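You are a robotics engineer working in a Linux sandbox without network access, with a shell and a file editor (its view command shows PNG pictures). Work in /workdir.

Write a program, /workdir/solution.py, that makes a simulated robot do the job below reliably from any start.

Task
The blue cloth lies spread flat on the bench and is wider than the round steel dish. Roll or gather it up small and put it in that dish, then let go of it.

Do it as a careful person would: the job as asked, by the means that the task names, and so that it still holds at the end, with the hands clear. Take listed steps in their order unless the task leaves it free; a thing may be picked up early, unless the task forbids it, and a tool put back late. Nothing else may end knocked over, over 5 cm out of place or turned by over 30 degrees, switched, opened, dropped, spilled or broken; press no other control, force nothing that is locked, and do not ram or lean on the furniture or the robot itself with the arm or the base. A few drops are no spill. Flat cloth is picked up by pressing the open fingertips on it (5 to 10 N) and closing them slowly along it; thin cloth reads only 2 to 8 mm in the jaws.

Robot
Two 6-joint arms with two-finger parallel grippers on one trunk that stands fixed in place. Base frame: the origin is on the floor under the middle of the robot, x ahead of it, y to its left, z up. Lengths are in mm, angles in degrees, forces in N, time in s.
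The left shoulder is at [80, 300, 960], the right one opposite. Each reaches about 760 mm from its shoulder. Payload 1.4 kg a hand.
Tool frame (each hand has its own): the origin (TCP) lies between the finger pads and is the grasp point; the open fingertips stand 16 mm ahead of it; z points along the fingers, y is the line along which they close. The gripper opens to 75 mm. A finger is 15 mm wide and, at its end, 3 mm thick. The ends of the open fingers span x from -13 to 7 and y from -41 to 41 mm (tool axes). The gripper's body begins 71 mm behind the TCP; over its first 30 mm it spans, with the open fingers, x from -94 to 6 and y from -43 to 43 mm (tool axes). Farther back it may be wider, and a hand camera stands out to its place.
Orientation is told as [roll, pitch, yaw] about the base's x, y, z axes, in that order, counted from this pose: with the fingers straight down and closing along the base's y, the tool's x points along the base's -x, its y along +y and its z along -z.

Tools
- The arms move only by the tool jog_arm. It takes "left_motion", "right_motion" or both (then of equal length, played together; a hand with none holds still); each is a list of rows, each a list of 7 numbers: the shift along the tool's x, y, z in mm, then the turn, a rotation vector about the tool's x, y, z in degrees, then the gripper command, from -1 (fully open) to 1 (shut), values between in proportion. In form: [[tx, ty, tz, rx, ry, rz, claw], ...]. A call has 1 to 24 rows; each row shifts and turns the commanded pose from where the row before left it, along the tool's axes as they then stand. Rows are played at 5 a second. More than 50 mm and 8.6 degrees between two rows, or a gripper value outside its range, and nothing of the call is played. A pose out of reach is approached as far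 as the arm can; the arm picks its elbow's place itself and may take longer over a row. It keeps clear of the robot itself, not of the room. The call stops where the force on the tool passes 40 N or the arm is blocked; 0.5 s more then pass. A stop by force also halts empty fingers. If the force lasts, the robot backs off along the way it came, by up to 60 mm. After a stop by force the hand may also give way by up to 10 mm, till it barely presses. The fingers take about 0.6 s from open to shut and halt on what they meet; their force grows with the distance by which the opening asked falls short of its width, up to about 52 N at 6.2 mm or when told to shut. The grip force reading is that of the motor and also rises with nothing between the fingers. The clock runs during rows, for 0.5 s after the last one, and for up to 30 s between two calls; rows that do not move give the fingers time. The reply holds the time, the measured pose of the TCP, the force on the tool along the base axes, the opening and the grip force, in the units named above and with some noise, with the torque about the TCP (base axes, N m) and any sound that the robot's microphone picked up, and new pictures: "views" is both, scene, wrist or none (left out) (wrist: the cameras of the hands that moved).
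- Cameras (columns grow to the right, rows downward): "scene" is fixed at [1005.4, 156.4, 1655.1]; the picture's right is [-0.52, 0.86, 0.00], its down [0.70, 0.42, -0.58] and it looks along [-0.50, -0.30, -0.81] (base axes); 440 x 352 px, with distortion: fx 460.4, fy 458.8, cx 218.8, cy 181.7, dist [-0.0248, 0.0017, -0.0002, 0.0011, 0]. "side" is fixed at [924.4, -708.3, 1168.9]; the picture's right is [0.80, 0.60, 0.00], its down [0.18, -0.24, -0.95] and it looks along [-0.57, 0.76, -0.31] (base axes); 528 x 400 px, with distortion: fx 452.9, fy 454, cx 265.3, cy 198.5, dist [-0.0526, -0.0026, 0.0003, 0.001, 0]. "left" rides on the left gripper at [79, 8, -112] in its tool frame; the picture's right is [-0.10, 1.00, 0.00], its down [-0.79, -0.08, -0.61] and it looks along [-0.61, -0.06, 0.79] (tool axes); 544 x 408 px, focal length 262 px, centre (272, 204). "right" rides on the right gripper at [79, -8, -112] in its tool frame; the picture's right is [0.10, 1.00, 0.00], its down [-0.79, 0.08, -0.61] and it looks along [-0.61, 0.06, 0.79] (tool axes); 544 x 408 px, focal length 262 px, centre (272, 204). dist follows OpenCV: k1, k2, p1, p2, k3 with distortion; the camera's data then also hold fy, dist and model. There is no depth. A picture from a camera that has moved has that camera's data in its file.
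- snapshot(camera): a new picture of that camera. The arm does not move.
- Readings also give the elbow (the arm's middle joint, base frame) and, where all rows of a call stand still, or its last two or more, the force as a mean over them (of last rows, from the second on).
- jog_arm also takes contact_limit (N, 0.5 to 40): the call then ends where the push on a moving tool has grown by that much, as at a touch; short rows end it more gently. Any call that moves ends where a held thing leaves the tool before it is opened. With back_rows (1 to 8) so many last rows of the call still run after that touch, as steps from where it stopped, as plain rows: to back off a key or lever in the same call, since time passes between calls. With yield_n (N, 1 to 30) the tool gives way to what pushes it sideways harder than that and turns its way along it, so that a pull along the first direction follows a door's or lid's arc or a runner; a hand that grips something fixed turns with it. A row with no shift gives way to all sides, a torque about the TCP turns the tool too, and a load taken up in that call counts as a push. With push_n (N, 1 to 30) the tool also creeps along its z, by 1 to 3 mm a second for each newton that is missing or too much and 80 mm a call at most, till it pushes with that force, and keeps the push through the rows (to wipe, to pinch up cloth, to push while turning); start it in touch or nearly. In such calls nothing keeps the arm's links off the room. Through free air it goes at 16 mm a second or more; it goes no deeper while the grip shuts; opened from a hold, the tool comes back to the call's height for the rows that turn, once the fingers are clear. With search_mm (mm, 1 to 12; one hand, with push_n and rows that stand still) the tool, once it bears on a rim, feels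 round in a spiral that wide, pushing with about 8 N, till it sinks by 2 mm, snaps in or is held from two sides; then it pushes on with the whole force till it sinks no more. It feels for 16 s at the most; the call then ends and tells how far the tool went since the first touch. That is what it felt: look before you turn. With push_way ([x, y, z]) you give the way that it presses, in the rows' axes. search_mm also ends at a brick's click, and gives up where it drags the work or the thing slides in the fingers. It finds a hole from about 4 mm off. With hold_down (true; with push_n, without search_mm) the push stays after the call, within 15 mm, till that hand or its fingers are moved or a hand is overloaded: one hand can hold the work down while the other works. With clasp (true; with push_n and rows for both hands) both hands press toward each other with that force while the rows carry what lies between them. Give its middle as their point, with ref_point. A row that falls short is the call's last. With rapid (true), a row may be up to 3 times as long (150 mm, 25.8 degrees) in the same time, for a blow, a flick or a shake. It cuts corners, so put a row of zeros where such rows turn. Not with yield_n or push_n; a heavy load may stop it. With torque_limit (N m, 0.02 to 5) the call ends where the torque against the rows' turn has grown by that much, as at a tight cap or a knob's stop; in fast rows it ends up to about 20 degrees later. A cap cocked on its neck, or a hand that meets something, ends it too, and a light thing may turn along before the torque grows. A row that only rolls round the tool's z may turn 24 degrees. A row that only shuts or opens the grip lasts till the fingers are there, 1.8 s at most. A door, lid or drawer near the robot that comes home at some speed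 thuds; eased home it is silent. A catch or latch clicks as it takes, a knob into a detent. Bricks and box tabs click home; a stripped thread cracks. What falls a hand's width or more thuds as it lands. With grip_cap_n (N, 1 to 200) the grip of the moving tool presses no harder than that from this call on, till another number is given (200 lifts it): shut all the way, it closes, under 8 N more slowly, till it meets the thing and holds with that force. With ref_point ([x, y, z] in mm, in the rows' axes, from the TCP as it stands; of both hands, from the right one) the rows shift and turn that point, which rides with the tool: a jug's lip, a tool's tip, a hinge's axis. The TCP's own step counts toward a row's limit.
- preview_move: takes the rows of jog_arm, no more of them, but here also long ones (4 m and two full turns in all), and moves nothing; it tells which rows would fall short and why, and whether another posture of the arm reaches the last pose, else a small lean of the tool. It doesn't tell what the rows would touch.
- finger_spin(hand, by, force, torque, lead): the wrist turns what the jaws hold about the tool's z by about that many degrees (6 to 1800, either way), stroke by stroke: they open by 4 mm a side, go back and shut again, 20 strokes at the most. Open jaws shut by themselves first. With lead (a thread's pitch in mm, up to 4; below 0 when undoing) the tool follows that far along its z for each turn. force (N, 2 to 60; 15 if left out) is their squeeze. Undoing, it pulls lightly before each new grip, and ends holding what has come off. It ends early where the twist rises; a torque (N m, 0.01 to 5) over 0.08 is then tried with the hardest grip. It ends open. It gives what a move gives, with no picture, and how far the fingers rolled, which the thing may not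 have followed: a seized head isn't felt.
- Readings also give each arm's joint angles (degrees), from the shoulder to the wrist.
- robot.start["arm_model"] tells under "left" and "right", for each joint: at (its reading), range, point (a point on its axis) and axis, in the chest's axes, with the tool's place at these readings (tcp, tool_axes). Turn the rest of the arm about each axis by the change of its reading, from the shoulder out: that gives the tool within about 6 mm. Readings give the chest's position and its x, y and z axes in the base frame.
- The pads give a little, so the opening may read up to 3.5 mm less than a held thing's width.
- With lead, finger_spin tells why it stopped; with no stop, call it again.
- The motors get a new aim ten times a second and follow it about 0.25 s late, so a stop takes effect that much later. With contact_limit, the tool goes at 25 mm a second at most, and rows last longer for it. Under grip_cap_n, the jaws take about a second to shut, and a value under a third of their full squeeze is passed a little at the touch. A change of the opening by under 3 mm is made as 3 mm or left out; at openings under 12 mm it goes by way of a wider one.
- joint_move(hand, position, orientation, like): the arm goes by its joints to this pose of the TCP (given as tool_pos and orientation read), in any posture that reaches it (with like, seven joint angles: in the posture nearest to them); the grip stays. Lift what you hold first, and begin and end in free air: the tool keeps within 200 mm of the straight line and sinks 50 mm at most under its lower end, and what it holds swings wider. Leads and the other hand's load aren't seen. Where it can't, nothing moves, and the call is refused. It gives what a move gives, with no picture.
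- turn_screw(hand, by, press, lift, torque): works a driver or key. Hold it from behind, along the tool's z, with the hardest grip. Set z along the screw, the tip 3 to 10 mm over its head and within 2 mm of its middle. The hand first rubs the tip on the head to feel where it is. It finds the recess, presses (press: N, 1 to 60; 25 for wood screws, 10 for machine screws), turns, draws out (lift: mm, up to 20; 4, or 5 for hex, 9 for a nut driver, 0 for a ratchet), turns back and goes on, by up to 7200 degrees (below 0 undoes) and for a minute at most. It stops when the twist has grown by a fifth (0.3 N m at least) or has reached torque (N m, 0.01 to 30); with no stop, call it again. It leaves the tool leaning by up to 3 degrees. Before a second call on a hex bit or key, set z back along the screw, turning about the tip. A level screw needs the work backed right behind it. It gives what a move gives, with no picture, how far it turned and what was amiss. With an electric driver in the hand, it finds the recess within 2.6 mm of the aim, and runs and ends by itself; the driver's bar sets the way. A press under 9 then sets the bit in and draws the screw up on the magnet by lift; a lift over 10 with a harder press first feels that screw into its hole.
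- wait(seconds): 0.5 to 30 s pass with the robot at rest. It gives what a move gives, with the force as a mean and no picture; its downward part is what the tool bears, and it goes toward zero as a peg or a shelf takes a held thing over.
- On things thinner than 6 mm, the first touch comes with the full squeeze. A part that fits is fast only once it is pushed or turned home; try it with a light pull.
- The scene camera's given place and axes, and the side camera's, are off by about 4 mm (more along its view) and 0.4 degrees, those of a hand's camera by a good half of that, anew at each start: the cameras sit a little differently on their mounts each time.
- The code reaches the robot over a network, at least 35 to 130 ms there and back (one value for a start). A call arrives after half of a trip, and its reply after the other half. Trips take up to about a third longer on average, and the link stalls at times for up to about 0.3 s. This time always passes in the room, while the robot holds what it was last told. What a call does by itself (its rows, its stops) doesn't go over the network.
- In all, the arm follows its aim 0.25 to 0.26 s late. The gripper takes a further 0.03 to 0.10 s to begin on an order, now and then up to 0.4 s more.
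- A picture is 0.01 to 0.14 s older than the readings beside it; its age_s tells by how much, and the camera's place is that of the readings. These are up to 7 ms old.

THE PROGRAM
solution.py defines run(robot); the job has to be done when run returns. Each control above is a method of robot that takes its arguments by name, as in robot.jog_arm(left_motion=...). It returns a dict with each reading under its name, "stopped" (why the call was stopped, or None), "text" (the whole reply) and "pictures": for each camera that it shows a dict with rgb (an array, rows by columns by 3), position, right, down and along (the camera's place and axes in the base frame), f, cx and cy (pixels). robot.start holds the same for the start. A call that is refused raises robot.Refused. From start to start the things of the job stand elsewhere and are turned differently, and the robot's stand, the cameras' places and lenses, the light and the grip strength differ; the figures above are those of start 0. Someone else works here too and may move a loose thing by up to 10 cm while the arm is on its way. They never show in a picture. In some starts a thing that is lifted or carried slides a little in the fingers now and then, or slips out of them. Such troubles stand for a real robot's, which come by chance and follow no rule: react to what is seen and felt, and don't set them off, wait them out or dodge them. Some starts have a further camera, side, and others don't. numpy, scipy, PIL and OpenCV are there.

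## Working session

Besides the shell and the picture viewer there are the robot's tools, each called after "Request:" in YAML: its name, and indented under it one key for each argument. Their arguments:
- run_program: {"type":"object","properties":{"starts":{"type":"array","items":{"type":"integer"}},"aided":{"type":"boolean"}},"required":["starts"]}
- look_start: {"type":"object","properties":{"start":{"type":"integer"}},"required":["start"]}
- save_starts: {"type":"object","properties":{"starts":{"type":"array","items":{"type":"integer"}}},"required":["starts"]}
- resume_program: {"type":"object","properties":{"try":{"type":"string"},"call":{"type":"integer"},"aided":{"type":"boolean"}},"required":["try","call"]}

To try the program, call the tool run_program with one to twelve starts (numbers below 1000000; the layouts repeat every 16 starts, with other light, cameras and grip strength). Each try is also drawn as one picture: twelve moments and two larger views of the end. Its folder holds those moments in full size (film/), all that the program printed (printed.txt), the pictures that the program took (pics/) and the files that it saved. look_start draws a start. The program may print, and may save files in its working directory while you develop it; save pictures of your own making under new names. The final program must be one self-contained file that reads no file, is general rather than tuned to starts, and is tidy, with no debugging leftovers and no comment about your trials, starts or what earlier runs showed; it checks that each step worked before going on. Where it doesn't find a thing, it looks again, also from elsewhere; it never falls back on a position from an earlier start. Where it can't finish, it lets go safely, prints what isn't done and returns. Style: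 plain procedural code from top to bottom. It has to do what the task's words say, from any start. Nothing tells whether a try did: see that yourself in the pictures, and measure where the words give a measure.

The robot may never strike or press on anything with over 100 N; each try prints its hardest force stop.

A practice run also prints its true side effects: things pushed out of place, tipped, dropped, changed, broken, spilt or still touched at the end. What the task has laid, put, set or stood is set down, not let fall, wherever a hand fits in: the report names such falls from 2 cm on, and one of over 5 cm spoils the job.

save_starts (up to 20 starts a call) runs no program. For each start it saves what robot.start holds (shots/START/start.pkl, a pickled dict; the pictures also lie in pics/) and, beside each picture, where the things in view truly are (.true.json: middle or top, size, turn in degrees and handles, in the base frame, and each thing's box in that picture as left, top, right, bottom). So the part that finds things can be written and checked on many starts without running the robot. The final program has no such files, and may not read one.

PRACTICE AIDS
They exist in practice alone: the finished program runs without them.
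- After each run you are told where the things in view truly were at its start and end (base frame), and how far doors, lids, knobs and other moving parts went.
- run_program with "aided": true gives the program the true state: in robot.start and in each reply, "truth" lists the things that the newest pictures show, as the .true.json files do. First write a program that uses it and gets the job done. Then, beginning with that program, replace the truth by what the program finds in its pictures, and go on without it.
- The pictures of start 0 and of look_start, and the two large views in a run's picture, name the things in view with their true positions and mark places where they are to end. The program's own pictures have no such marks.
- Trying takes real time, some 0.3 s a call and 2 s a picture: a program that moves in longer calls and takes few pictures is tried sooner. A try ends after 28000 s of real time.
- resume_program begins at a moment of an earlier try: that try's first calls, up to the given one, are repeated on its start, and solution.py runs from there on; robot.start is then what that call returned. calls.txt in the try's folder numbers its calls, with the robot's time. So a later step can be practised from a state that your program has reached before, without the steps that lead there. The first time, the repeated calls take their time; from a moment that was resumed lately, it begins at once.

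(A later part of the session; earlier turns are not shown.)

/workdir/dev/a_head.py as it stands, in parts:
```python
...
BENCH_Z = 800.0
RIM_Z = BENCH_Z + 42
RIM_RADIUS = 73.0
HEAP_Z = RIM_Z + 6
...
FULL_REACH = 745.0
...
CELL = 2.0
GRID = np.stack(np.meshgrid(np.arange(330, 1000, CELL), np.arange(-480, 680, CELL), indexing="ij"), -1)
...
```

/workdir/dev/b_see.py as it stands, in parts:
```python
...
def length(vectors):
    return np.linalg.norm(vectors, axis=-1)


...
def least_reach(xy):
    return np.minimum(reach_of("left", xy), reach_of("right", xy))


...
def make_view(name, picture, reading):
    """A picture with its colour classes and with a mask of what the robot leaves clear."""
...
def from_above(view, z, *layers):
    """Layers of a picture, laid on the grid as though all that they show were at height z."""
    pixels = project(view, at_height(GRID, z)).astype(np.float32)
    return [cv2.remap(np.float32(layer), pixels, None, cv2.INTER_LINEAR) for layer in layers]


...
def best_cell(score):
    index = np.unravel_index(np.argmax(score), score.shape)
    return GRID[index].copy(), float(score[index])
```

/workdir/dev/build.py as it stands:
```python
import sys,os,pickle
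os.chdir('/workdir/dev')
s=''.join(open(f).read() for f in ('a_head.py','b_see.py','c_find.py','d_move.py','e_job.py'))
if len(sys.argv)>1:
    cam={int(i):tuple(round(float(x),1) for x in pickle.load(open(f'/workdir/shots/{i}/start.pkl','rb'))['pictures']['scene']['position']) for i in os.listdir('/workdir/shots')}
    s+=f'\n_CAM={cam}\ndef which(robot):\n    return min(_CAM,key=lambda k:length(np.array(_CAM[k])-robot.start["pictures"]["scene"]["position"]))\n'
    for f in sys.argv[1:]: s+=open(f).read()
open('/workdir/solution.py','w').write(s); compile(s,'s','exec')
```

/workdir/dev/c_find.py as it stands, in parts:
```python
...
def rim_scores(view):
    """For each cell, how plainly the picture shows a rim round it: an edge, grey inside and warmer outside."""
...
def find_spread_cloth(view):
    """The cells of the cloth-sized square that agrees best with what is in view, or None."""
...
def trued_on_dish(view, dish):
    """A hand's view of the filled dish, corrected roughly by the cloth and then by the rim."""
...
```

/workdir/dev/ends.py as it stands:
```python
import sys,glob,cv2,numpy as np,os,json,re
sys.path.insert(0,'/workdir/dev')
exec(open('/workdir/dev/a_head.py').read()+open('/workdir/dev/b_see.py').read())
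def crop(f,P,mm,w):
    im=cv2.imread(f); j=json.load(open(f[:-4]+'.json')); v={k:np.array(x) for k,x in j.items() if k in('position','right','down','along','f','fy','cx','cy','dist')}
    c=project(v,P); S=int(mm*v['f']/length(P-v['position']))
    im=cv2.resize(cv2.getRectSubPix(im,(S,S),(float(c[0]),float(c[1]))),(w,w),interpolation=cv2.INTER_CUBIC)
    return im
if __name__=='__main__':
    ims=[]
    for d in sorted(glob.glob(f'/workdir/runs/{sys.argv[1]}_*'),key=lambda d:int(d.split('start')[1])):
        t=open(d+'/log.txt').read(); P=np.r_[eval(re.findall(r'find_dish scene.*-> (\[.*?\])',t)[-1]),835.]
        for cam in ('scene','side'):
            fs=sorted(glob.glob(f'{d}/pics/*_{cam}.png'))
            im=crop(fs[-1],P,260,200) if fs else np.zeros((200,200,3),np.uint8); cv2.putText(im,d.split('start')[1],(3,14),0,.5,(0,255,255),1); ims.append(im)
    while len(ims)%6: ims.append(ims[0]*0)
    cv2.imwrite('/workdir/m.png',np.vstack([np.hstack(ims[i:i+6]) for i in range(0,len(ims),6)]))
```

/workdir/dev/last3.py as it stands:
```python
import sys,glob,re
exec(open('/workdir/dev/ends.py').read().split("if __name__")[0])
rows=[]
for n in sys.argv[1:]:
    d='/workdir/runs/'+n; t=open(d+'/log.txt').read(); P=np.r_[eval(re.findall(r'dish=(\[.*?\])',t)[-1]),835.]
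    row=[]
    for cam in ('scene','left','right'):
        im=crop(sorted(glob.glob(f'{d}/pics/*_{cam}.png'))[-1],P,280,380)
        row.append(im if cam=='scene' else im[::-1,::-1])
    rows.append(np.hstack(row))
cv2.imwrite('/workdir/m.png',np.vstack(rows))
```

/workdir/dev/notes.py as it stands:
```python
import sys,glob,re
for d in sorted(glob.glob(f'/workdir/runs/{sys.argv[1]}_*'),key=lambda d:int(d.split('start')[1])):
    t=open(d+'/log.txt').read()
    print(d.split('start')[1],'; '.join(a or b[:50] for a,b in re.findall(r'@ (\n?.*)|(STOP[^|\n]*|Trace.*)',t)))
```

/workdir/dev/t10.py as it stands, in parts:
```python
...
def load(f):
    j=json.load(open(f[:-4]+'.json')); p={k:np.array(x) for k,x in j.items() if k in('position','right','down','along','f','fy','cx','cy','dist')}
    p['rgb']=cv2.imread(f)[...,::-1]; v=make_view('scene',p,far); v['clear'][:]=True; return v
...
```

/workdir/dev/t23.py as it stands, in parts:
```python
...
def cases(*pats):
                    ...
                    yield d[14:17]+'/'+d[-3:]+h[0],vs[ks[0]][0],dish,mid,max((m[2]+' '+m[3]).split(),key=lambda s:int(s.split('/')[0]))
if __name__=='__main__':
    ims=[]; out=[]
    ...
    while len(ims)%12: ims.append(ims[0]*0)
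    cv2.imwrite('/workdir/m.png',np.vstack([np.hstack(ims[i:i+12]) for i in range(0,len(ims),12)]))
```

```bash
cd /workdir/dev && python3 last3.py 018_start202 018_start230 && cat > t25.py <<'EOF'
exec(open('t23.py').read().split("if __name__")[0])
ims=[]
for n,v,dish,mid,R in cases(*sys.argv[1:]):
    v=trued_on_dish(v,dish); i,j=((dish-GRID[0,0])/CELL)
    im=np.dstack(from_above(v,HEAP_Z,*np.moveaxis(v['rgb'],-1,0)))[...,::-1].astype(np.uint8); m=np.uint8(from_above(v,HEAP_Z,v['blue']&v['clear'])[0]>.5)*255
    im,m=[cv2.resize(cv2.getRectSubPix(x,(142,142),(float(j),float(i))),(285,285)) for x in (im,m)]
    cv2.drawContours(im,cv2.findContours(np.uint8(m>127),1,1)[0],-1,(0,255,0)); cv2.circle(im,(142,142),73,(0,0,255)); cv2.putText(im,n+' '+R,(3,12),0,.4,(0,255,255),1); ims.append(im)
cv2.imwrite('/workdir/m.png',np.vstack([cv2.imread('/workdir/m.png'),np.hstack(ims[-4:])]))
EOF
python3 -W ignore t25.py 018_start202
```

```text
(no output)
```

View /workdir/m.png

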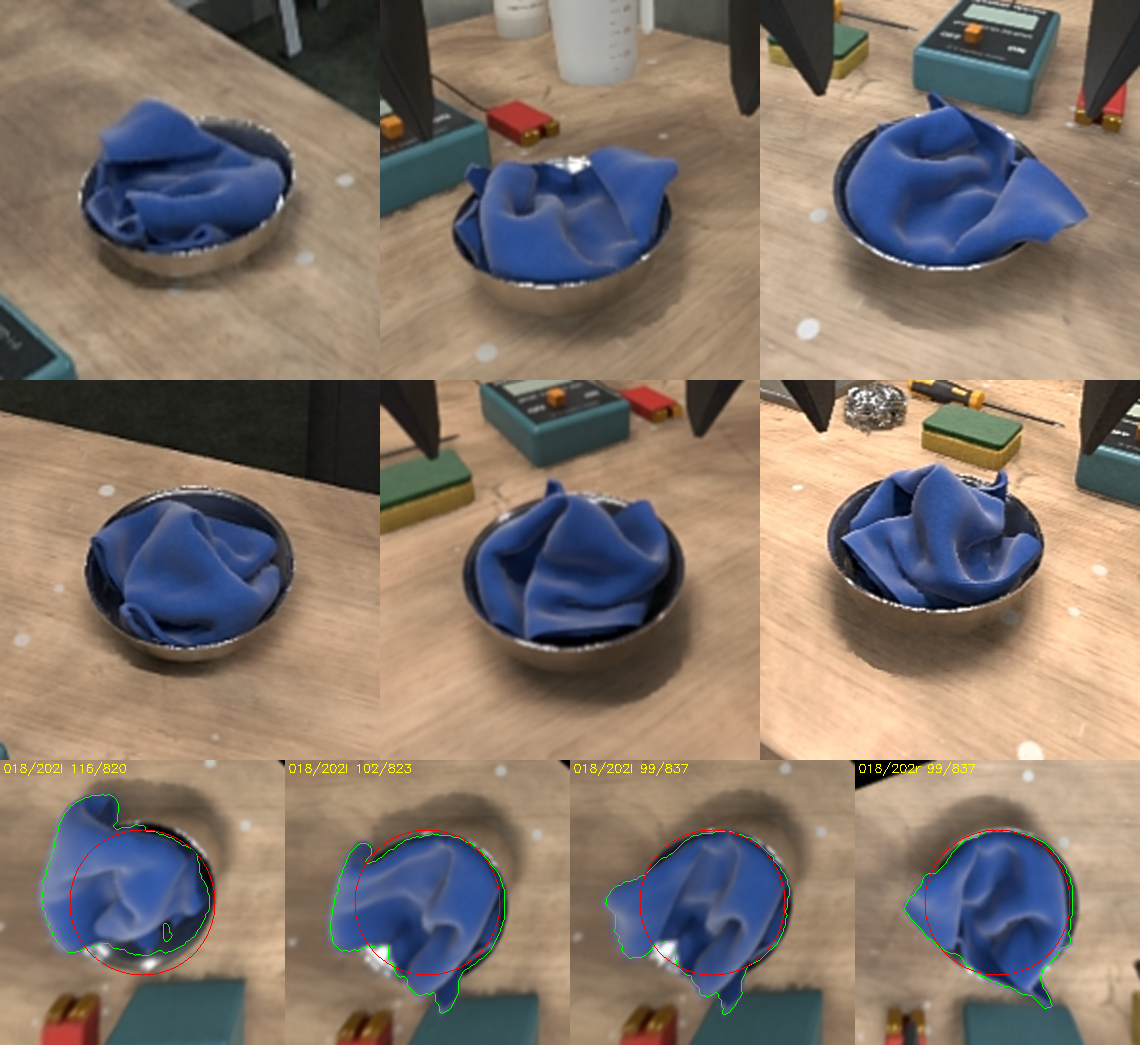

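Request:
run_program:
  starts: [400,401,402,403,404,405,406,407,408,409,410,411]

```text
start 400: the program ran to its end; ended at 114 s after 66 calls; force stops 0; side effects: none; picture: runs/019_start400/film.png
truly, at the start (base frame, mm): microfibre cloth middle [641.0, 191.0, 803.0], its own corners [[526.0, 318.0, 803.0], [512.0, 85.0, 804.0], [748.0, 69.0, 803.0], [762.0, 303.0, 803.0]], 100% lying open; steel parts dish middle [656.0, -201.0, 821.0], turned 5.0 degrees
truly, at the end (base frame, mm): microfibre cloth middle [654.0, -201.0, 837.0], its own corners [[638.0, -264.0, 841.0], [614.0, -268.0, 859.0], [647.0, -185.0, 817.0], [648.0, -213.0, 819.0]], 22% lying open; steel parts dish middle [656.0, -201.0, 821.0], turned 5.0 degrees
truly, parts that move: right bench drawer slides from 0 (shut) to 605 (open) mm: 0 at the start, 0 to 0 on the way, 0 at the end; tester switch slides from 0 (shut) to 22 (open) mm: 0 at the start, 0 to 0 on the way, 0 at the end
The cloth lies gathered in the dish.

start 401: the program ran to its end; ended at 87 s after 48 calls; force stops 0; side effects: none; picture: runs/019_start401/film.png
truly, at the start (base frame, mm): microfibre cloth middle [646.0, 172.0, 803.0], its own corners [[541.0, 307.0, 803.0], [509.0, 76.0, 804.0], [744.0, 42.0, 803.0], [775.0, 273.0, 803.0]], 100% lying open; steel parts dish middle [589.0, -87.0, 821.0], turned 122.0 degrees
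truly, at the end (base frame, mm): microfibre cloth middle [596.0, -93.0, 834.0], its own corners [[538.0, -128.0, 838.0], [564.0, -99.0, 817.0], [605.0, -149.0, 837.0], [617.0, -67.0, 816.0]], 23% lying open; steel parts dish middle [589.0, -87.0, 821.0], turned 122.0 degrees
truly, parts that move: tester switch slides from 0 (shut) to 22 (open) mm: 0 at the start, 0 to 0 on the way, 0 at the end; right bench drawer slides from 0 (shut) to 605 (open) mm: 0 at the start, 0 to 0 on the way, 0 at the end
The cloth lies gathered in the dish.

start 402: the program ran to its end; ended at 94 s after 48 calls; force stops 0; side effects: none; picture: runs/019_start402/film.png
truly, at the start (base frame, mm): microfibre cloth middle [639.0, 238.0, 803.0], its own corners [[520.0, 361.0, 803.0], [515.0, 127.0, 804.0], [752.0, 120.0, 803.0], [756.0, 354.0, 803.0]], 100% lying open; steel parts dish middle [636.0, -20.0, 821.0], turned -17.0 degrees
truly, at the end (base frame, mm): microfibre cloth middle [635.0, -25.0, 835.0], its own corners [[571.0, -5.0, 837.0], [647.0, -64.0, 819.0], [688.0, -58.0, 833.0], [596.0, 26.0, 823.0]], 24% lying open; steel parts dish middle [636.0, -20.0, 821.0], turned -17.0 degrees
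truly, parts that move: right bench drawer slides from 0 (shut) to 605 (open) mm: 0 at the start, 0 to 0 on the way, 0 at the end; tester switch slides from 0 (shut) to 22 (open) mm: 0 at the start, 0 to 0 on the way, 0 at the end
The cloth lies gathered in the dish.

start 403: the program ran to its end; ended at 127 s after 68 calls; force stops 0; side effects: none; picture: runs/019_start403/film.png
truly, at the start (base frame, mm): microfibre cloth middle [700.0, 252.0, 803.0], its own corners [[577.0, 371.0, 803.0], [579.0, 137.0, 804.0], [816.0, 138.0, 803.0], [813.0, 372.0, 803.0]], 100% lying open; steel parts dish middle [716.0, -122.0, 821.0], turned 7.0 degrees
truly, at the end (base frame, mm): microfibre cloth middle [722.0, -124.0, 835.0], its own corners [[698.0, -158.0, 818.0], [729.0, -177.0, 817.0], [730.0, -171.0, 817.0], [687.0, -106.0, 817.0]], 24% lying open; steel parts dish middle [716.0, -122.0, 821.0], turned 7.0 degrees
truly, parts that move: tester switch slides from 0 (shut) to 22 (open) mm: 0 at the start, 0 to 0 on the way, 0 at the end; right bench drawer slides from 0 (shut) to 605 (open) mm: 0 at the start, 0 to 0 on the way, 0 at the end
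The cloth lies gathered in the dish.

start 404: the program ran to its end; ended at 91 s after 48 calls; force stops 0; side effects: none; picture: runs/019_start404/film.png
truly, at the start (base frame, mm): microfibre cloth middle [660.0, 313.0, 803.0], its own corners [[532.0, 427.0, 803.0], [543.0, 193.0, 804.0], [780.0, 203.0, 803.0], [768.0, 437.0, 803.0]], 100% lying open; steel parts dish middle [696.0, 89.0, 821.0], turned 98.0 degrees
truly, at the end (base frame, mm): microfibre cloth middle [693.0, 87.0, 835.0], its own corners [[646.0, 62.0, 835.0], [708.0, 33.0, 817.0], [737.0, 49.0, 817.0], [665.0, 148.0, 838.0]], 24% lying open; steel parts dish middle [696.0, 89.0, 821.0], turned 98.0 degrees
truly, parts that move: right bench drawer slides from 0 (shut) to 605 (open) mm: 0 at the start, 0 to 0 on the way, 0 at the end; tester switch slides from 0 (shut) to 22 (open) mm: 0 at the start, 0 to 0 on the way, 0 at the end
The cloth lies gathered in the dish.

start 405: the program ran to its end; ended at 150 s after 90 calls; force stops 0; side effects: none; picture: runs/019_start405/film.png
truly, at the start (base frame, mm): microfibre cloth middle [674.0, 231.0, 803.0], its own corners [[560.0, 358.0, 803.0], [545.0, 125.0, 804.0], [781.0, 108.0, 803.0], [796.0, 342.0, 803.0]], 100% lying open; steel parts dish middle [691.0, -75.0, 821.0], turned 8.0 degrees
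truly, at the end (base frame, mm): microfibre cloth middle [707.0, -71.0, 838.0], its own corners [[660.0, -70.0, 817.0], [656.0, -130.0, 860.0], [734.0, -118.0, 821.0], [702.0, -100.0, 817.0]], 22% lying open; steel parts dish middle [691.0, -75.0, 821.0], turned 8.0 degrees
truly, parts that move: right bench drawer slides from 0 (shut) to 605 (open) mm: 0 at the start, 0 to 0 on the way, 0 at the end; tester switch slides from 0 (shut) to 22 (open) mm: 0 at the start, 0 to 0 on the way, 0 at the end
The cloth lies gathered in the dish.

start 406: the program ran to its end; ended at 95 s after 48 calls; force stops 0; side effects: none; picture: runs/019_start406/film.png
truly, at the start (base frame, mm): microfibre cloth middle [648.0, 243.0, 803.0], its own corners [[526.0, 363.0, 803.0], [526.0, 129.0, 804.0], [762.0, 127.0, 803.0], [762.0, 361.0, 803.0]], 100% lying open; steel parts dish middle [647.0, 2.0, 821.0], turned 46.0 degrees
truly, at the end (base frame, mm): microfibre cloth middle [647.0, 2.0, 834.0], its own corners [[593.0, 32.0, 823.0], [637.0, -41.0, 817.0], [692.0, -38.0, 822.0], [645.0, 42.0, 820.0]], 25% lying open; steel parts dish middle [647.0, 2.0, 821.0], turned 46.0 degrees
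truly, parts that move: right bench drawer slides from 0 (shut) to 605 (open) mm: 0 at the start, 0 to 0 on the way, 0 at the end; tester switch slides from 0 (shut) to 22 (open) mm: 0 at the start, 0 to 0 on the way, 0 at the end
The cloth lies gathered in the dish.

start 407: the program ran to its end; ended at 92 s after 48 calls; force stops 0; side effects: none; picture: runs/019_start407/film.png
truly, at the start (base frame, mm): microfibre cloth middle [604.0, 340.0, 803.0], its own corners [[471.0, 448.0, 803.0], [494.0, 215.0, 804.0], [729.0, 237.0, 803.0], [706.0, 469.0, 803.0]], 100% lying open; steel parts dish middle [635.0, -15.0, 821.0], turned 19.0 degrees
truly, at the end (base frame, mm): microfibre cloth middle [642.0, -14.0, 837.0], its own corners [[582.0, -40.0, 818.0], [617.0, -78.0, 841.0], [649.0, -73.0, 820.0], [639.0, -3.0, 816.0]], 25% lying open; steel parts dish middle [635.0, -15.0, 821.0], turned 19.0 degrees
truly, parts that move: tester switch slides from 0 (shut) to 22 (open) mm: 0 at the start, 0 to 0 on the way, 0 at the end; right bench drawer slides from 0 (shut) to 605 (open) mm: 0 at the start, 0 to 0 on the way, 0 at the end
The cloth lies gathered in the dish.

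start 408: the program ran to its end; ended at 87 s after 48 calls; force stops 0; side effects: none; picture: runs/019_start408/film.png
truly, at the start (base frame, mm): microfibre cloth middle [603.0, 346.0, 803.0], its own corners [[471.0, 455.0, 803.0], [492.0, 222.0, 804.0], [728.0, 242.0, 803.0], [707.0, 475.0, 803.0]], 100% lying open; steel parts dish middle [621.0, 129.0, 821.0], turned -148.0 degrees
truly, at the end (base frame, mm): microfibre cloth middle [613.0, 127.0, 836.0], its own corners [[563.0, 97.0, 834.0], [614.0, 72.0, 818.0], [658.0, 94.0, 817.0], [639.0, 149.0, 818.0]], 24% lying open; steel parts dish middle [621.0, 129.0, 821.0], turned -148.0 degrees
truly, parts that move: tester switch slides from 0 (shut) to 22 (open) mm: 0 at the start, 0 to 0 on the way, 0 at the end; right bench drawer slides from 0 (shut) to 605 (open) mm: 0 at the start, 0 to 0 on the way, 0 at the end
The cloth lies gathered in the dish.

start 409: the program ran to its end; ended at 220 s after 127 calls; force stops 0; side effects: none; picture: runs/019_start409/film.png
truly, at the start (base frame, mm): microfibre cloth middle [674.0, 349.0, 803.0], its own corners [[544.0, 461.0, 803.0], [560.0, 228.0, 804.0], [796.0, 242.0, 803.0], [781.0, 475.0, 803.0]], 100% lying open; steel parts dish middle [718.0, 23.0, 821.0], turned -138.0 degrees
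truly, at the end (base frame, mm): microfibre cloth middle [721.0, 26.0, 834.0], its own corners [[645.0, 59.0, 856.0], [702.0, -5.0, 819.0], [680.0, 18.0, 817.0], [690.0, 91.0, 854.0]], 24% lying open; steel parts dish middle [718.0, 23.0, 821.0], turned -138.0 degrees
truly, parts that move: right bench drawer slides from 0 (shut) to 605 (open) mm: 0 at the start, 0 to 0 on the way, 0 at the end; tester switch slides from 0 (shut) to 22 (open) mm: 0 at the start, 0 to 0 on the way, 0 at the end
The cloth lies gathered in the dish.

start 410: the program ran to its end; ended at 118 s after 66 calls; force stops 0; side effects: none; picture: runs/019_start410/film.png
truly, at the start (base frame, mm): microfibre cloth middle [660.0, 251.0, 803.0], its own corners [[543.0, 376.0, 803.0], [533.0, 142.0, 804.0], [770.0, 131.0, 803.0], [779.0, 364.0, 803.0]], 100% lying open; steel parts dish middle [669.0, -137.0, 821.0], turned 59.0 degrees
truly, at the end (base frame, mm): microfibre cloth middle [672.0, -147.0, 836.0], its own corners [[651.0, -135.0, 816.0], [689.0, -168.0, 831.0], [672.0, -136.0, 817.0], [679.0, -76.0, 828.0]], 23% lying open; steel parts dish middle [669.0, -137.0, 821.0], turned 59.0 degrees
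truly, parts that move: tester switch slides from 0 (shut) to 22 (open) mm: 0 at the start, 0 to 0 on the way, 0 at the end; right bench drawer slides from 0 (shut) to 605 (open) mm: 0 at the start, 0 to 0 on the way, 0 at the end
The cloth lies gathered in the dish.

start 411: the program ran to its end; ended at 89 s after 48 calls; force stops 0; side effects: none; picture: runs/019_start411/film.png
truly, at the start (base frame, mm): microfibre cloth middle [704.0, 217.0, 803.0], its own corners [[588.0, 343.0, 803.0], [576.0, 110.0, 804.0], [812.0, 95.0, 803.0], [824.0, 329.0, 803.0]], 100% lying open; steel parts dish middle [679.0, -25.0, 821.0], turned -164.0 degrees
truly, at the end (base frame, mm): microfibre cloth middle [673.0, -28.0, 837.0], its own corners [[616.0, -13.0, 827.0], [667.0, -79.0, 817.0], [715.0, -79.0, 834.0], [690.0, -31.0, 817.0]], 23% lying open; steel parts dish middle [679.0, -25.0, 821.0], turned -164.0 degrees
truly, parts that move: right bench drawer slides from 0 (shut) to 605 (open) mm: 0 at the start, 0 to 0 on the way, 0 at the end; tester switch slides from 0 (shut) to 22 (open) mm: 0 at the start, 0 to 0 on the way, 0 at the end
The cloth lies gathered in the dish.
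```

```bash
cd /workdir/dev && cp ../solution.py v1_solution.py && cat > fin.py <<'EOF'
import sys,glob,re,pickle
exec(open('/workdir/dev/ends.py').read().split("if __name__")[0])
DISH={0:(656,-201),1:(589,-87),2:(636,-20),3:(716,-122),4:(696,89),5:(691,-75),6:(647,2),7:(635,-15),8:(621,129),9:(718,23),10:(669,-137),11:(679,-25),12:(683,-90),13:(612,-142),14:(622,-75),15:(625,132)}
ims=[]
for d in sorted(glob.glob(f'/workdir/runs/{sys.argv[1]}_*'),key=lambda d:int(d.split('start')[1])):
    n=int(d.split('start')[1]); P=np.r_[DISH[n%16],835.]
    for cam in ('scene','left','right'):
        im=crop(sorted(glob.glob(f'{d}/pics/*_{cam}.png'))[-1],P,250,165)
        im=im if cam=='scene' else im[::-1,::-1].copy(); cv2.putText(im,f'{n} {cam}',(3,14),0,.45,(0,255,255),1); ims.append(im)
while len(ims)%9: ims.append(ims[0]*0)
cv2.imwrite('/workdir/m.png',np.vstack([np.hstack(ims[i:i+9]) for i in range(0,len(ims),9)]))
EOF
python3 fin.py 019
```

```text
(no output)
```

View /workdir/m.png

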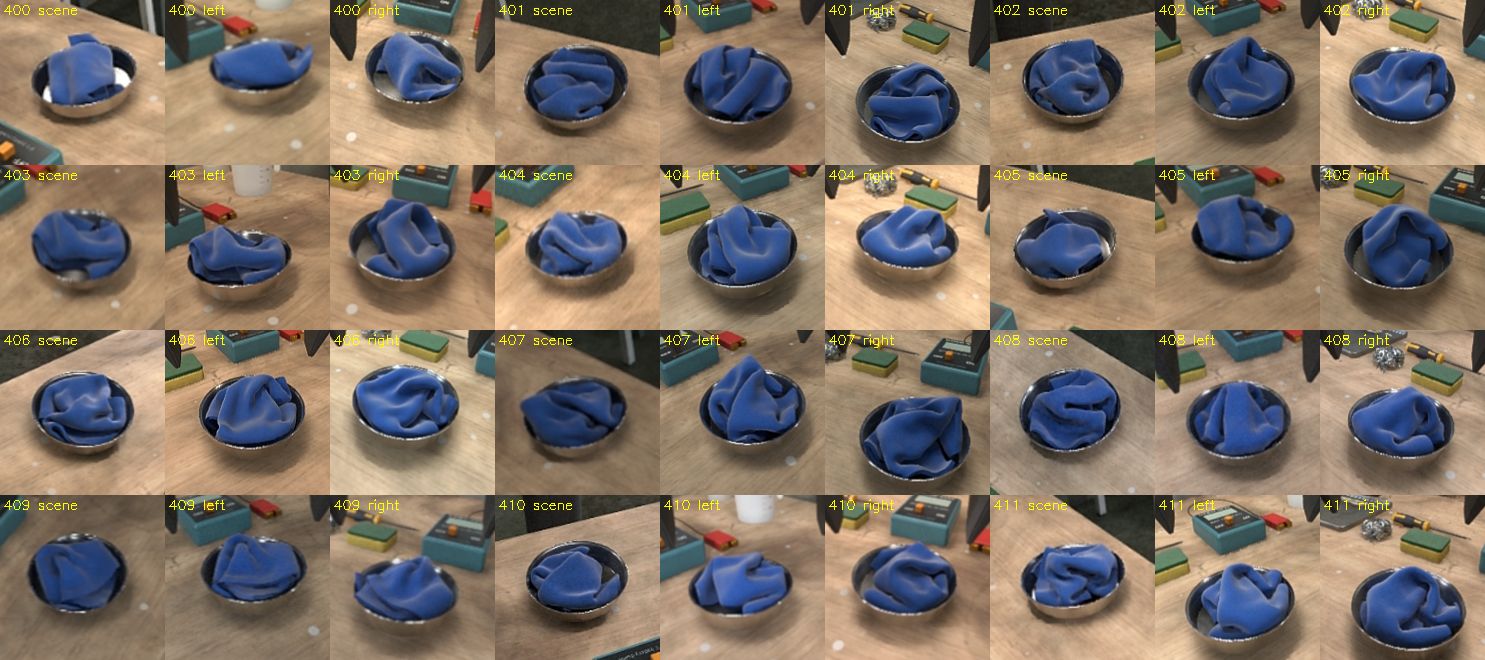

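Request:
save_starts:
  starts: [1000,1001,1002,1003,1004,1005,1006,1007,1008,1009,1010,1011,1012,1013,1014,1015,1016,1017,1018,1019]

```text
shots/1000: start.pkl, pics/000_scene.true.json, pics/000_right.true.json, pics/000_left.true.json, pics/000_side.true.json
shots/1001: start.pkl, pics/000_scene.true.json, pics/000_right.true.json, pics/000_left.true.json, pics/000_side.true.json
shots/1002: start.pkl, pics/000_scene.true.json, pics/000_right.true.json, pics/000_left.true.json, pics/000_side.true.json
shots/1003: start.pkl, pics/000_scene.true.json, pics/000_right.true.json, pics/000_left.true.json, pics/000_side.true.json
shots/1004: start.pkl, pics/000_scene.true.json, pics/000_right.true.json, pics/000_left.true.json, pics/000_side.true.json
shots/1005: start.pkl, pics/000_scene.true.json, pics/000_right.true.json, pics/000_left.true.json, pics/000_side.true.json
shots/1006: start.pkl, pics/000_scene.true.json, pics/000_right.true.json, pics/000_left.true.json, pics/000_side.true.json
shots/1007: start.pkl, pics/000_scene.true.json, pics/000_right.true.json, pics/000_left.true.json, pics/000_side.true.json
shots/1008: start.pkl, pics/000_scene.true.json, pics/000_right.true.json, pics/000_left.true.json, pics/000_side.true.json
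shots/1009: start.pkl, pics/000_scene.true.json, pics/000_right.true.json, pics/000_left.true.json, pics/000_side.true.json
shots/1010: start.pkl, pics/000_scene.true.json, pics/000_right.true.json, pics/000_left.true.json, pics/000_side.true.json
shots/1011: start.pkl, pics/000_scene.true.json, pics/000_right.true.json, pics/000_left.true.json, pics/000_side.true.json
shots/1012: start.pkl, pics/000_scene.true.json, pics/000_right.true.json, pics/000_left.true.json, pics/000_side.true.json
shots/1013: start.pkl, pics/000_scene.true.json, pics/000_right.true.json, pics/000_left.true.json, pics/000_side.true.json
shots/1014: start.pkl, pics/000_scene.true.json, pics/000_right.true.json, pics/000_left.true.json, pics/000_side.true.json
shots/1015: start.pkl, pics/000_scene.true.json, pics/000_right.true.json, pics/000_left.true.json, pics/000_side.true.json
shots/1016: start.pkl, pics/000_scene.true.json, pics/000_right.true.json, pics/000_left.true.json, pics/000_side.true.json
shots/1017: start.pkl, pics/000_scene.true.json, pics/000_right.true.json, pics/000_left.true.json, pics/000_side.true.json
shots/1018: start.pkl, pics/000_scene.true.json, pics/000_right.true.json, pics/000_left.true.json, pics/000_side.true.json
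shots/1019: start.pkl, pics/000_scene.true.json, pics/000_right.true.json, pics/000_left.true.json, pics/000_side.true.json
```

Request:
save_starts:
  starts: [52020,52021,52022,52023,52024,52025,52026,52027,52028,52029,52030,52031,52032,52033,52034,52035,52036,52037,52038,52039]

```text
shots/52020: start.pkl, pics/000_scene.true.json, pics/000_right.true.json, pics/000_left.true.json, pics/000_side.true.json
shots/52021: start.pkl, pics/000_scene.true.json, pics/000_right.true.json, pics/000_left.true.json, pics/000_side.true.json
shots/52022: start.pkl, pics/000_scene.true.json, pics/000_right.true.json, pics/000_left.true.json, pics/000_side.true.json
shots/52023: start.pkl, pics/000_scene.true.json, pics/000_right.true.json, pics/000_left.true.json, pics/000_side.true.json
shots/52024: start.pkl, pics/000_scene.true.json, pics/000_right.true.json, pics/000_left.true.json, pics/000_side.true.json
shots/52025: start.pkl, pics/000_scene.true.json, pics/000_right.true.json, pics/000_left.true.json, pics/000_side.true.json
shots/52026: start.pkl, pics/000_scene.true.json, pics/000_right.true.json, pics/000_left.true.json, pics/000_side.true.json
shots/52027: start.pkl, pics/000_scene.true.json, pics/000_right.true.json, pics/000_left.true.json, pics/000_side.true.json
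shots/52028: start.pkl, pics/000_scene.true.json, pics/000_right.true.json, pics/000_left.true.json, pics/000_side.true.json
shots/52029: start.pkl, pics/000_scene.true.json, pics/000_right.true.json, pics/000_left.true.json, pics/000_side.true.json
shots/52030: start.pkl, pics/000_scene.true.json, pics/000_right.true.json, pics/000_left.true.json, pics/000_side.true.json
shots/52031: start.pkl, pics/000_scene.true.json, pics/000_right.true.json, pics/000_left.true.json, pics/000_side.true.json
shots/52032: start.pkl, pics/000_scene.true.json, pics/000_right.true.json, pics/000_left.true.json, pics/000_side.true.json
shots/52033: start.pkl, pics/000_scene.true.json, pics/000_right.true.json, pics/000_left.true.json, pics/000_side.true.json
shots/52034: start.pkl, pics/000_scene.true.json, pics/000_right.true.json, pics/000_left.true.json, pics/000_side.true.json
shots/52035: start.pkl, pics/000_scene.true.json, pics/000_right.true.json, pics/000_left.true.json, pics/000_side.true.json
shots/52036: start.pkl, pics/000_scene.true.json, pics/000_right.true.json, pics/000_left.true.json, pics/000_side.true.json
shots/52037: start.pkl, pics/000_scene.true.json, pics/000_right.true.json, pics/000_left.true.json, pics/000_side.true.json
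shots/52038: start.pkl, pics/000_scene.true.json, pics/000_right.true.json, pics/000_left.true.json, pics/000_side.true.json
shots/52039: start.pkl, pics/000_scene.true.json, pics/000_right.true.json, pics/000_left.true.json, pics/000_side.true.json
```

Request:
save_starts:
  starts: [730040,730041,730042,730043,730044,730045,730046,730047,730048,730049,730050,730051,730052,730053,730054,730055,730056,730057,730058,730059]

```text
shots/730040: start.pkl, pics/000_scene.true.json, pics/000_right.true.json, pics/000_left.true.json, pics/000_side.true.json
shots/730041: start.pkl, pics/000_scene.true.json, pics/000_right.true.json, pics/000_left.true.json, pics/000_side.true.json
shots/730042: start.pkl, pics/000_scene.true.json, pics/000_right.true.json, pics/000_left.true.json, pics/000_side.true.json
shots/730043: start.pkl, pics/000_scene.true.json, pics/000_right.true.json, pics/000_left.true.json, pics/000_side.true.json
shots/730044: start.pkl, pics/000_scene.true.json, pics/000_right.true.json, pics/000_left.true.json, pics/000_side.true.json
shots/730045: start.pkl, pics/000_scene.true.json, pics/000_right.true.json, pics/000_left.true.json, pics/000_side.true.json
shots/730046: start.pkl, pics/000_scene.true.json, pics/000_right.true.json, pics/000_left.true.json, pics/000_side.true.json
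shots/730047: start.pkl, pics/000_scene.true.json, pics/000_right.true.json, pics/000_left.true.json, pics/000_side.true.json
shots/730048: start.pkl, pics/000_scene.true.json, pics/000_right.true.json, pics/000_left.true.json, pics/000_side.true.json
shots/730049: start.pkl, pics/000_scene.true.json, pics/000_right.true.json, pics/000_left.true.json, pics/000_side.true.json
shots/730050: start.pkl, pics/000_scene.true.json, pics/000_right.true.json, pics/000_left.true.json, pics/000_side.true.json
shots/730051: start.pkl, pics/000_scene.true.json, pics/000_right.true.json, pics/000_left.true.json, pics/000_side.true.json
shots/730052: start.pkl, pics/000_scene.true.json, pics/000_right.true.json, pics/000_left.true.json, pics/000_side.true.json
shots/730053: start.pkl, pics/000_scene.true.json, pics/000_right.true.json, pics/000_left.true.json, pics/000_side.true.json
shots/730054: start.pkl, pics/000_scene.true.json, pics/000_right.true.json, pics/000_left.true.json, pics/000_side.true.json
shots/730055: start.pkl, pics/000_scene.true.json, pics/000_right.true.json, pics/000_left.true.json, pics/000_side.true.json
shots/730056: start.pkl, pics/000_scene.true.json, pics/000_right.true.json, pics/000_left.true.json, pics/000_side.true.json
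shots/730057: start.pkl, pics/000_scene.true.json, pics/000_right.true.json, pics/000_left.true.json, pics/000_side.true.json
shots/730058: start.pkl, pics/000_scene.true.json, pics/000_right.true.json, pics/000_left.true.json, pics/000_side.true.json
shots/730059: start.pkl, pics/000_scene.true.json, pics/000_right.true.json, pics/000_left.true.json, pics/000_side.true.json
```

```bash
cd /workdir/dev && cat > t26.py <<'EOF'
import os,pickle,json,glob,sys
exec(''.join(open(f).read() for f in ('a_head.py','b_see.py','c_find.py')))
rows=[]
for i in sorted(map(int,os.listdir('../shots'))):
    if i<int(sys.argv[1]): continue
    s=pickle.load(open(f'../shots/{i}/start.pkl','rb')); T={}
    for f in glob.glob(f'../shots/{i}/**/*.true.json',recursive=True):
        j=json.load(open(f)); j=j if isinstance(j,list) else [v for v in j.values() if isinstance(v,list)][0]
        for t in j: T[t['name']]=t
    d=np.array(T['steel parts dish']['centre'][:2]); c=np.array(T['microfibre cloth']['centre'][:2])
    v=make_view('scene',s['pictures']['scene'],s)
    g,=from_above(v,RIM_Z,v['green']&~v['blue']); sc=(rim_scores(v)-cv2.blur(g,(55,55)))*(least_reach(GRID)<FULL_REACH+RIM_RADIUS)
    p,a=best_cell(sc*(length(GRID-d)<30)); b=(sc*(length(GRID-d)>=30)).max()
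    cells=find_spread_cloth(v); sq=length(GRID-c)<100; bl,cl=from_above(v,BENCH_Z+3,v['blue'],v['clear'])
    rows.append((i,a,b,length(p-d),999 if cells is None else length(cells.mean(0)-c),(bl*cl)[sq].sum()/max(cl[sq].sum(),1),cl[sq].mean(),from_above(v,RIM_Z,v['clear'])[0][length(GRID-d)<80].mean(),'side' in s['pictures']))
R=np.array(rows); np.set_printoptions(suppress=True,precision=2,linewidth=150)
print('start true other derr cerr blue clothseen dishseen side'); print(np.percentile(R,[0,5,50,95,100],axis=0)[:,1:]); print('no side:',R[R[:,8]==0,0])
print(R[(R[:,1]<.62)|(R[:,2]>.47)|(R[:,3]>12)|(R[:,4]>18)|(R[:,5]<.97)])
EOF
python3 -W ignore t26.py 1000
```

```text
start true other derr cerr blue clothseen dishseen side
[[ 0.7   0.2   1.    1.    1.    0.65  0.9   1.  ]
 [ 0.73  0.23  1.39  2.22  1.    0.86  1.    1.  ]
 [ 0.83  0.3   5.96  6.85  1.    1.    1.    1.  ]
 [ 0.88  0.4  13.54 16.61  1.    1.    1.    1.  ]
 [ 0.91  0.52 17.26 24.08  1.    1.    1.    1.  ]]
no side: []
[[  1002.        0.78      0.52     17.26     13.6       1.        0.96      1.        1.  ]
 [  1008.        0.74      0.45     15.26     11.4       1.        0.66      1.        1.  ]
 [ 52023.        0.87      0.29     13.34     18.44      1.        1.        1.        1.  ]
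 [ 52039.        0.84      0.32     13.04     24.08      1.        1.        1.        1.  ]
 [730041.        0.87      0.32     13.45     10.63      1.        1.        1.        1.  ]
 [730043.        0.81      0.4      15.56     17.69      1.        0.65      1.        1.  ]
 [730051.        0.74      0.38     13.42     10.        1.        0.92      1.        1.  ]]
```

```bash
cd /workdir/dev && python3 build.py log.py && python3 -W ignore mock.py 1002 && grep -c Traceback /tmp/mk/log.txt
```

```text
* cloth_on_fingers dish=[666, -154] right -> False
0
```

Request:
run_program:
  starts: [1002,1008,52023,52039,730041,730043,730051,409,405,1007]
  aided: true

```text
start 1002: the program ran to its end; ended at 257 s after 144 calls; force stops 0; side effects: none; picture: runs/023_start1002/film.png
truly, at the start (base frame, mm): microfibre cloth middle [660.0, 251.0, 803.0], its own corners [[543.0, 376.0, 803.0], [533.0, 142.0, 804.0], [770.0, 131.0, 803.0], [779.0, 364.0, 803.0]], 100% lying open; steel parts dish middle [669.0, -137.0, 821.0], turned 59.0 degrees
truly, at the end (base frame, mm): microfibre cloth middle [670.0, -95.0, 834.0], its own corners [[686.0, -143.0, 819.0], [675.0, -155.0, 817.0], [637.0, -81.0, 817.0], [638.0, -59.0, 848.0]], 23% lying open; steel parts dish middle [669.0, -96.0, 821.0], turned 84.0 degrees
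truly, parts that move: tester switch slides from 0 (shut) to 22 (open) mm: 0 at the start, 0 to 0 on the way, 0 at the end; right bench drawer slides from 0 (shut) to 605 (open) mm: 0 at the start, 0 to 0 on the way, 0 at the end
The cloth lies gathered in the dish.

start 1008: the program ran to its end; ended at 120 s after 66 calls; force stops 0; side effects: none; picture: runs/023_start1008/film.png
truly, at the start (base frame, mm): microfibre cloth middle [641.0, 191.0, 803.0], its own corners [[526.0, 318.0, 803.0], [512.0, 85.0, 804.0], [748.0, 69.0, 803.0], [762.0, 303.0, 803.0]], 100% lying open; steel parts dish middle [656.0, -201.0, 821.0], turned 5.0 degrees
truly, at the end (base frame, mm): microfibre cloth middle [663.0, -197.0, 835.0], its own corners [[674.0, -156.0, 817.0], [660.0, -154.0, 817.0], [703.0, -234.0, 817.0], [673.0, -199.0, 817.0]], 23% lying open; steel parts dish middle [656.0, -201.0, 821.0], turned 5.0 degrees
truly, parts that move: right bench drawer slides from 0 (shut) to 605 (open) mm: 0 at the start, 0 to 0 on the way, 0 at the end; tester switch slides from 0 (shut) to 22 (open) mm: 0 at the start, 0 to 0 on the way, 0 at the end
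The cloth lies gathered in the dish.

start 52023: the program ran to its end; ended at 101 s after 48 calls; force stops 0; side effects: none; picture: runs/023_start52023/film.png
truly, at the start (base frame, mm): microfibre cloth middle [604.0, 340.0, 803.0], its own corners [[471.0, 448.0, 803.0], [494.0, 215.0, 804.0], [729.0, 237.0, 803.0], [706.0, 469.0, 803.0]], 100% lying open; steel parts dish middle [635.0, -15.0, 821.0], turned 19.0 degrees
truly, at the end (base frame, mm): microfibre cloth middle [644.0, -22.0, 834.0], its own corners [[584.0, -61.0, 854.0], [593.0, -57.0, 820.0], [666.0, -66.0, 817.0], [626.0, 21.0, 817.0]], 24% lying open; steel parts dish middle [635.0, -15.0, 821.0], turned 19.0 degrees
truly, parts that move: right bench drawer slides from 0 (shut) to 605 (open) mm: 0 at the start, 0 to 0 on the way, 0 at the end; tester switch slides from 0 (shut) to 22 (open) mm: 0 at the start, 0 to 0 on the way, 0 at the end
The cloth lies gathered in the dish.

start 52039: the program ran to its end; ended at 120 s after 72 calls; force stops 0; side effects: none; picture: runs/023_start52039/film.png
truly, at the start (base frame, mm): microfibre cloth middle [604.0, 340.0, 803.0], its own corners [[471.0, 448.0, 803.0], [494.0, 215.0, 804.0], [729.0, 237.0, 803.0], [706.0, 469.0, 803.0]], 100% lying open; steel parts dish middle [635.0, -15.0, 821.0], turned 19.0 degrees
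truly, at the end (base frame, mm): microfibre cloth middle [626.0, -17.0, 835.0], its own corners [[572.0, -13.0, 828.0], [570.0, -33.0, 841.0], [671.0, -51.0, 818.0], [640.0, 49.0, 831.0]], 26% lying open; steel parts dish middle [635.0, -15.0, 821.0], turned 19.0 degrees
truly, parts that move: right bench drawer slides from 0 (shut) to 605 (open) mm: 0 at the start, 0 to 0 on the way, 0 at the end; tester switch slides from 0 (shut) to 22 (open) mm: 0 at the start, 0 to 0 on the way, 0 at the end
The cloth lies gathered in the dish.

start 730041: the program ran to its end; ended at 640 s after 375 calls; force stops 0; side effects: none; picture: runs/023_start730041/film.png
truly, at the start (base frame, mm): microfibre cloth middle [674.0, 349.0, 803.0], its own corners [[544.0, 461.0, 803.0], [560.0, 228.0, 804.0], [796.0, 242.0, 803.0], [781.0, 475.0, 803.0]], 100% lying open; steel parts dish middle [718.0, 23.0, 821.0], turned -138.0 degrees
truly, at the end (base frame, mm): microfibre cloth middle [720.0, 14.0, 835.0], its own corners [[669.0, 27.0, 828.0], [696.0, 66.0, 820.0], [736.0, 83.0, 829.0], [721.0, 43.0, 831.0]], 24% lying open; steel parts dish middle [718.0, 23.0, 821.0], turned -138.0 degrees
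truly, parts that move: right bench drawer slides from 0 (shut) to 605 (open) mm: 0 at the start, 0 to 0 on the way, 0 at the end; tester switch slides from 0 (shut) to 22 (open) mm: 0 at the start, 0 to 0 on the way, 0 at the end
* cloth_on_fingers dish=[728, 14] right -> False

start 730043: the program ran to its end; ended at 160 s after 91 calls; force stops 0; side effects: none; picture: runs/023_start730043/film.png
truly, at the start (base frame, mm): microfibre cloth middle [704.0, 217.0, 803.0], its own corners [[588.0, 343.0, 803.0], [576.0, 110.0, 804.0], [812.0, 95.0, 803.0], [824.0, 329.0, 803.0]], 100% lying open; steel parts dish middle [679.0, -25.0, 821.0], turned -164.0 degrees
truly, at the end (base frame, mm): microfibre cloth middle [680.0, -12.0, 835.0], its own corners [[640.0, -87.0, 854.0], [677.0, -81.0, 817.0], [715.0, -65.0, 831.0], [687.0, 13.0, 817.0]], 25% lying open; steel parts dish middle [679.0, -25.0, 821.0], turned -164.0 degrees
truly, parts that move: tester switch slides from 0 (shut) to 22 (open) mm: 0 at the start, 0 to 0 on the way, 0 at the end; right bench drawer slides from 0 (shut) to 605 (open) mm: 0 at the start, 0 to 0 on the way, 0 at the end
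The cloth lies gathered in the dish.

start 730051: the program ran to its end; ended at 121 s after 71 calls; force stops 0; side effects: none; picture: runs/023_start730051/film.png
truly, at the start (base frame, mm): microfibre cloth middle [700.0, 252.0, 803.0], its own corners [[577.0, 371.0, 803.0], [579.0, 137.0, 804.0], [816.0, 138.0, 803.0], [813.0, 372.0, 803.0]], 100% lying open; steel parts dish middle [716.0, -122.0, 821.0], turned 7.0 degrees
truly, at the end (base frame, mm): microfibre cloth middle [716.0, -122.0, 836.0], its own corners [[697.0, -175.0, 819.0], [725.0, -95.0, 816.0], [775.0, -108.0, 822.0], [728.0, -63.0, 818.0]], 21% lying open; steel parts dish middle [716.0, -122.0, 821.0], turned 7.0 degrees
truly, parts that move: tester switch slides from 0 (shut) to 22 (open) mm: 0 at the start, 0 to 0 on the way, 0 at the end; right bench drawer slides from 0 (shut) to 605 (open) mm: 0 at the start, 0 to 0 on the way, 0 at the end
The cloth lies gathered in the dish.

start 409: the program ran to its end; ended at 89 s after 48 calls; force stops 0; side effects: none; picture: runs/023_start409/film.png
truly, at the start (base frame, mm): microfibre cloth middle [674.0, 349.0, 803.0], its own corners [[544.0, 461.0, 803.0], [560.0, 228.0, 804.0], [796.0, 242.0, 803.0], [781.0, 475.0, 803.0]], 100% lying open; steel parts dish middle [718.0, 23.0, 821.0], turned -138.0 degrees
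truly, at the end (base frame, mm): microfibre cloth middle [718.0, 22.0, 834.0], its own corners [[717.0, -16.0, 817.0], [729.0, -28.0, 818.0], [702.0, 26.0, 817.0], [688.0, 47.0, 817.0]], 23% lying open; steel parts dish middle [718.0, 23.0, 821.0], turned -138.0 degrees
truly, parts that move: right bench drawer slides from 0 (shut) to 605 (open) mm: 0 at the start, 0 to 0 on the way, 0 at the end; tester switch slides from 0 (shut) to 22 (open) mm: 0 at the start, 0 to 0 on the way, 0 at the end
The cloth lies gathered in the dish.

start 405: the program ran to its end; ended at 121 s after 66 calls; force stops 0; side effects: none; picture: runs/023_start405/film.png
truly, at the start (base frame, mm): microfibre cloth middle [674.0, 231.0, 803.0], its own corners [[560.0, 358.0, 803.0], [545.0, 125.0, 804.0], [781.0, 108.0, 803.0], [796.0, 342.0, 803.0]], 100% lying open; steel parts dish middle [691.0, -75.0, 821.0], turned 8.0 degrees
truly, at the end (base frame, mm): microfibre cloth middle [689.0, -76.0, 834.0], its own corners [[660.0, -132.0, 832.0], [664.0, -135.0, 834.0], [698.0, -114.0, 819.0], [632.0, -79.0, 819.0]], 24% lying open; steel parts dish middle [691.0, -75.0, 821.0], turned 8.0 degrees
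truly, parts that move: right bench drawer slides from 0 (shut) to 605 (open) mm: 0 at the start, 0 to 0 on the way, 0 at the end; tester switch slides from 0 (shut) to 22 (open) mm: 0 at the start, 0 to 0 on the way, 0 at the end
The cloth lies gathered in the dish.

start 1007: the program ran to its end; ended at 89 s after 48 calls; force stops 0; side effects: none; picture: runs/023_start1007/film.png
truly, at the start (base frame, mm): microfibre cloth middle [618.0, 337.0, 803.0], its own corners [[488.0, 448.0, 803.0], [505.0, 215.0, 804.0], [741.0, 231.0, 803.0], [724.0, 464.0, 803.0]], 100% lying open; steel parts dish middle [625.0, 132.0, 821.0], turned 163.0 degrees
truly, at the end (base frame, mm): microfibre cloth middle [626.0, 130.0, 837.0], its own corners [[568.0, 118.0, 817.0], [612.0, 125.0, 816.0], [658.0, 78.0, 830.0], [631.0, 163.0, 817.0]], 24% lying open; steel parts dish middle [625.0, 132.0, 821.0], turned 163.0 degrees
truly, parts that move: tester switch slides from 0 (shut) to 22 (open) mm: 0 at the start, 0 to 0 on the way, 0 at the end; right bench drawer slides from 0 (shut) to 605 (open) mm: 0 at the start, 0 to 0 on the way, 0 at the end
The cloth lies gathered in the dish.
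```

```bash
cd /workdir/dev; python3 notes.py 020 | sed 's/OOR \[[^]]*\]/OOR/g'; grep -h '# follow' ../runs/020_*/log.txt | sort -k3,3n | head -12; grep -h '# follow' ../runs/020_*/log.txt | sort -k5,5nr | head -3; grep -h 'cloth_moved' ../runs/020_*/log.txt | sort | uniq -c; cp v1_solution.py ../solution.py
```

```text
grep: ../runs/020_*/log.txt: No such file or directory
grep: ../runs/020_*/log.txt: No such file or directory
grep: ../runs/020_*/log.txt: No such file or directory
```

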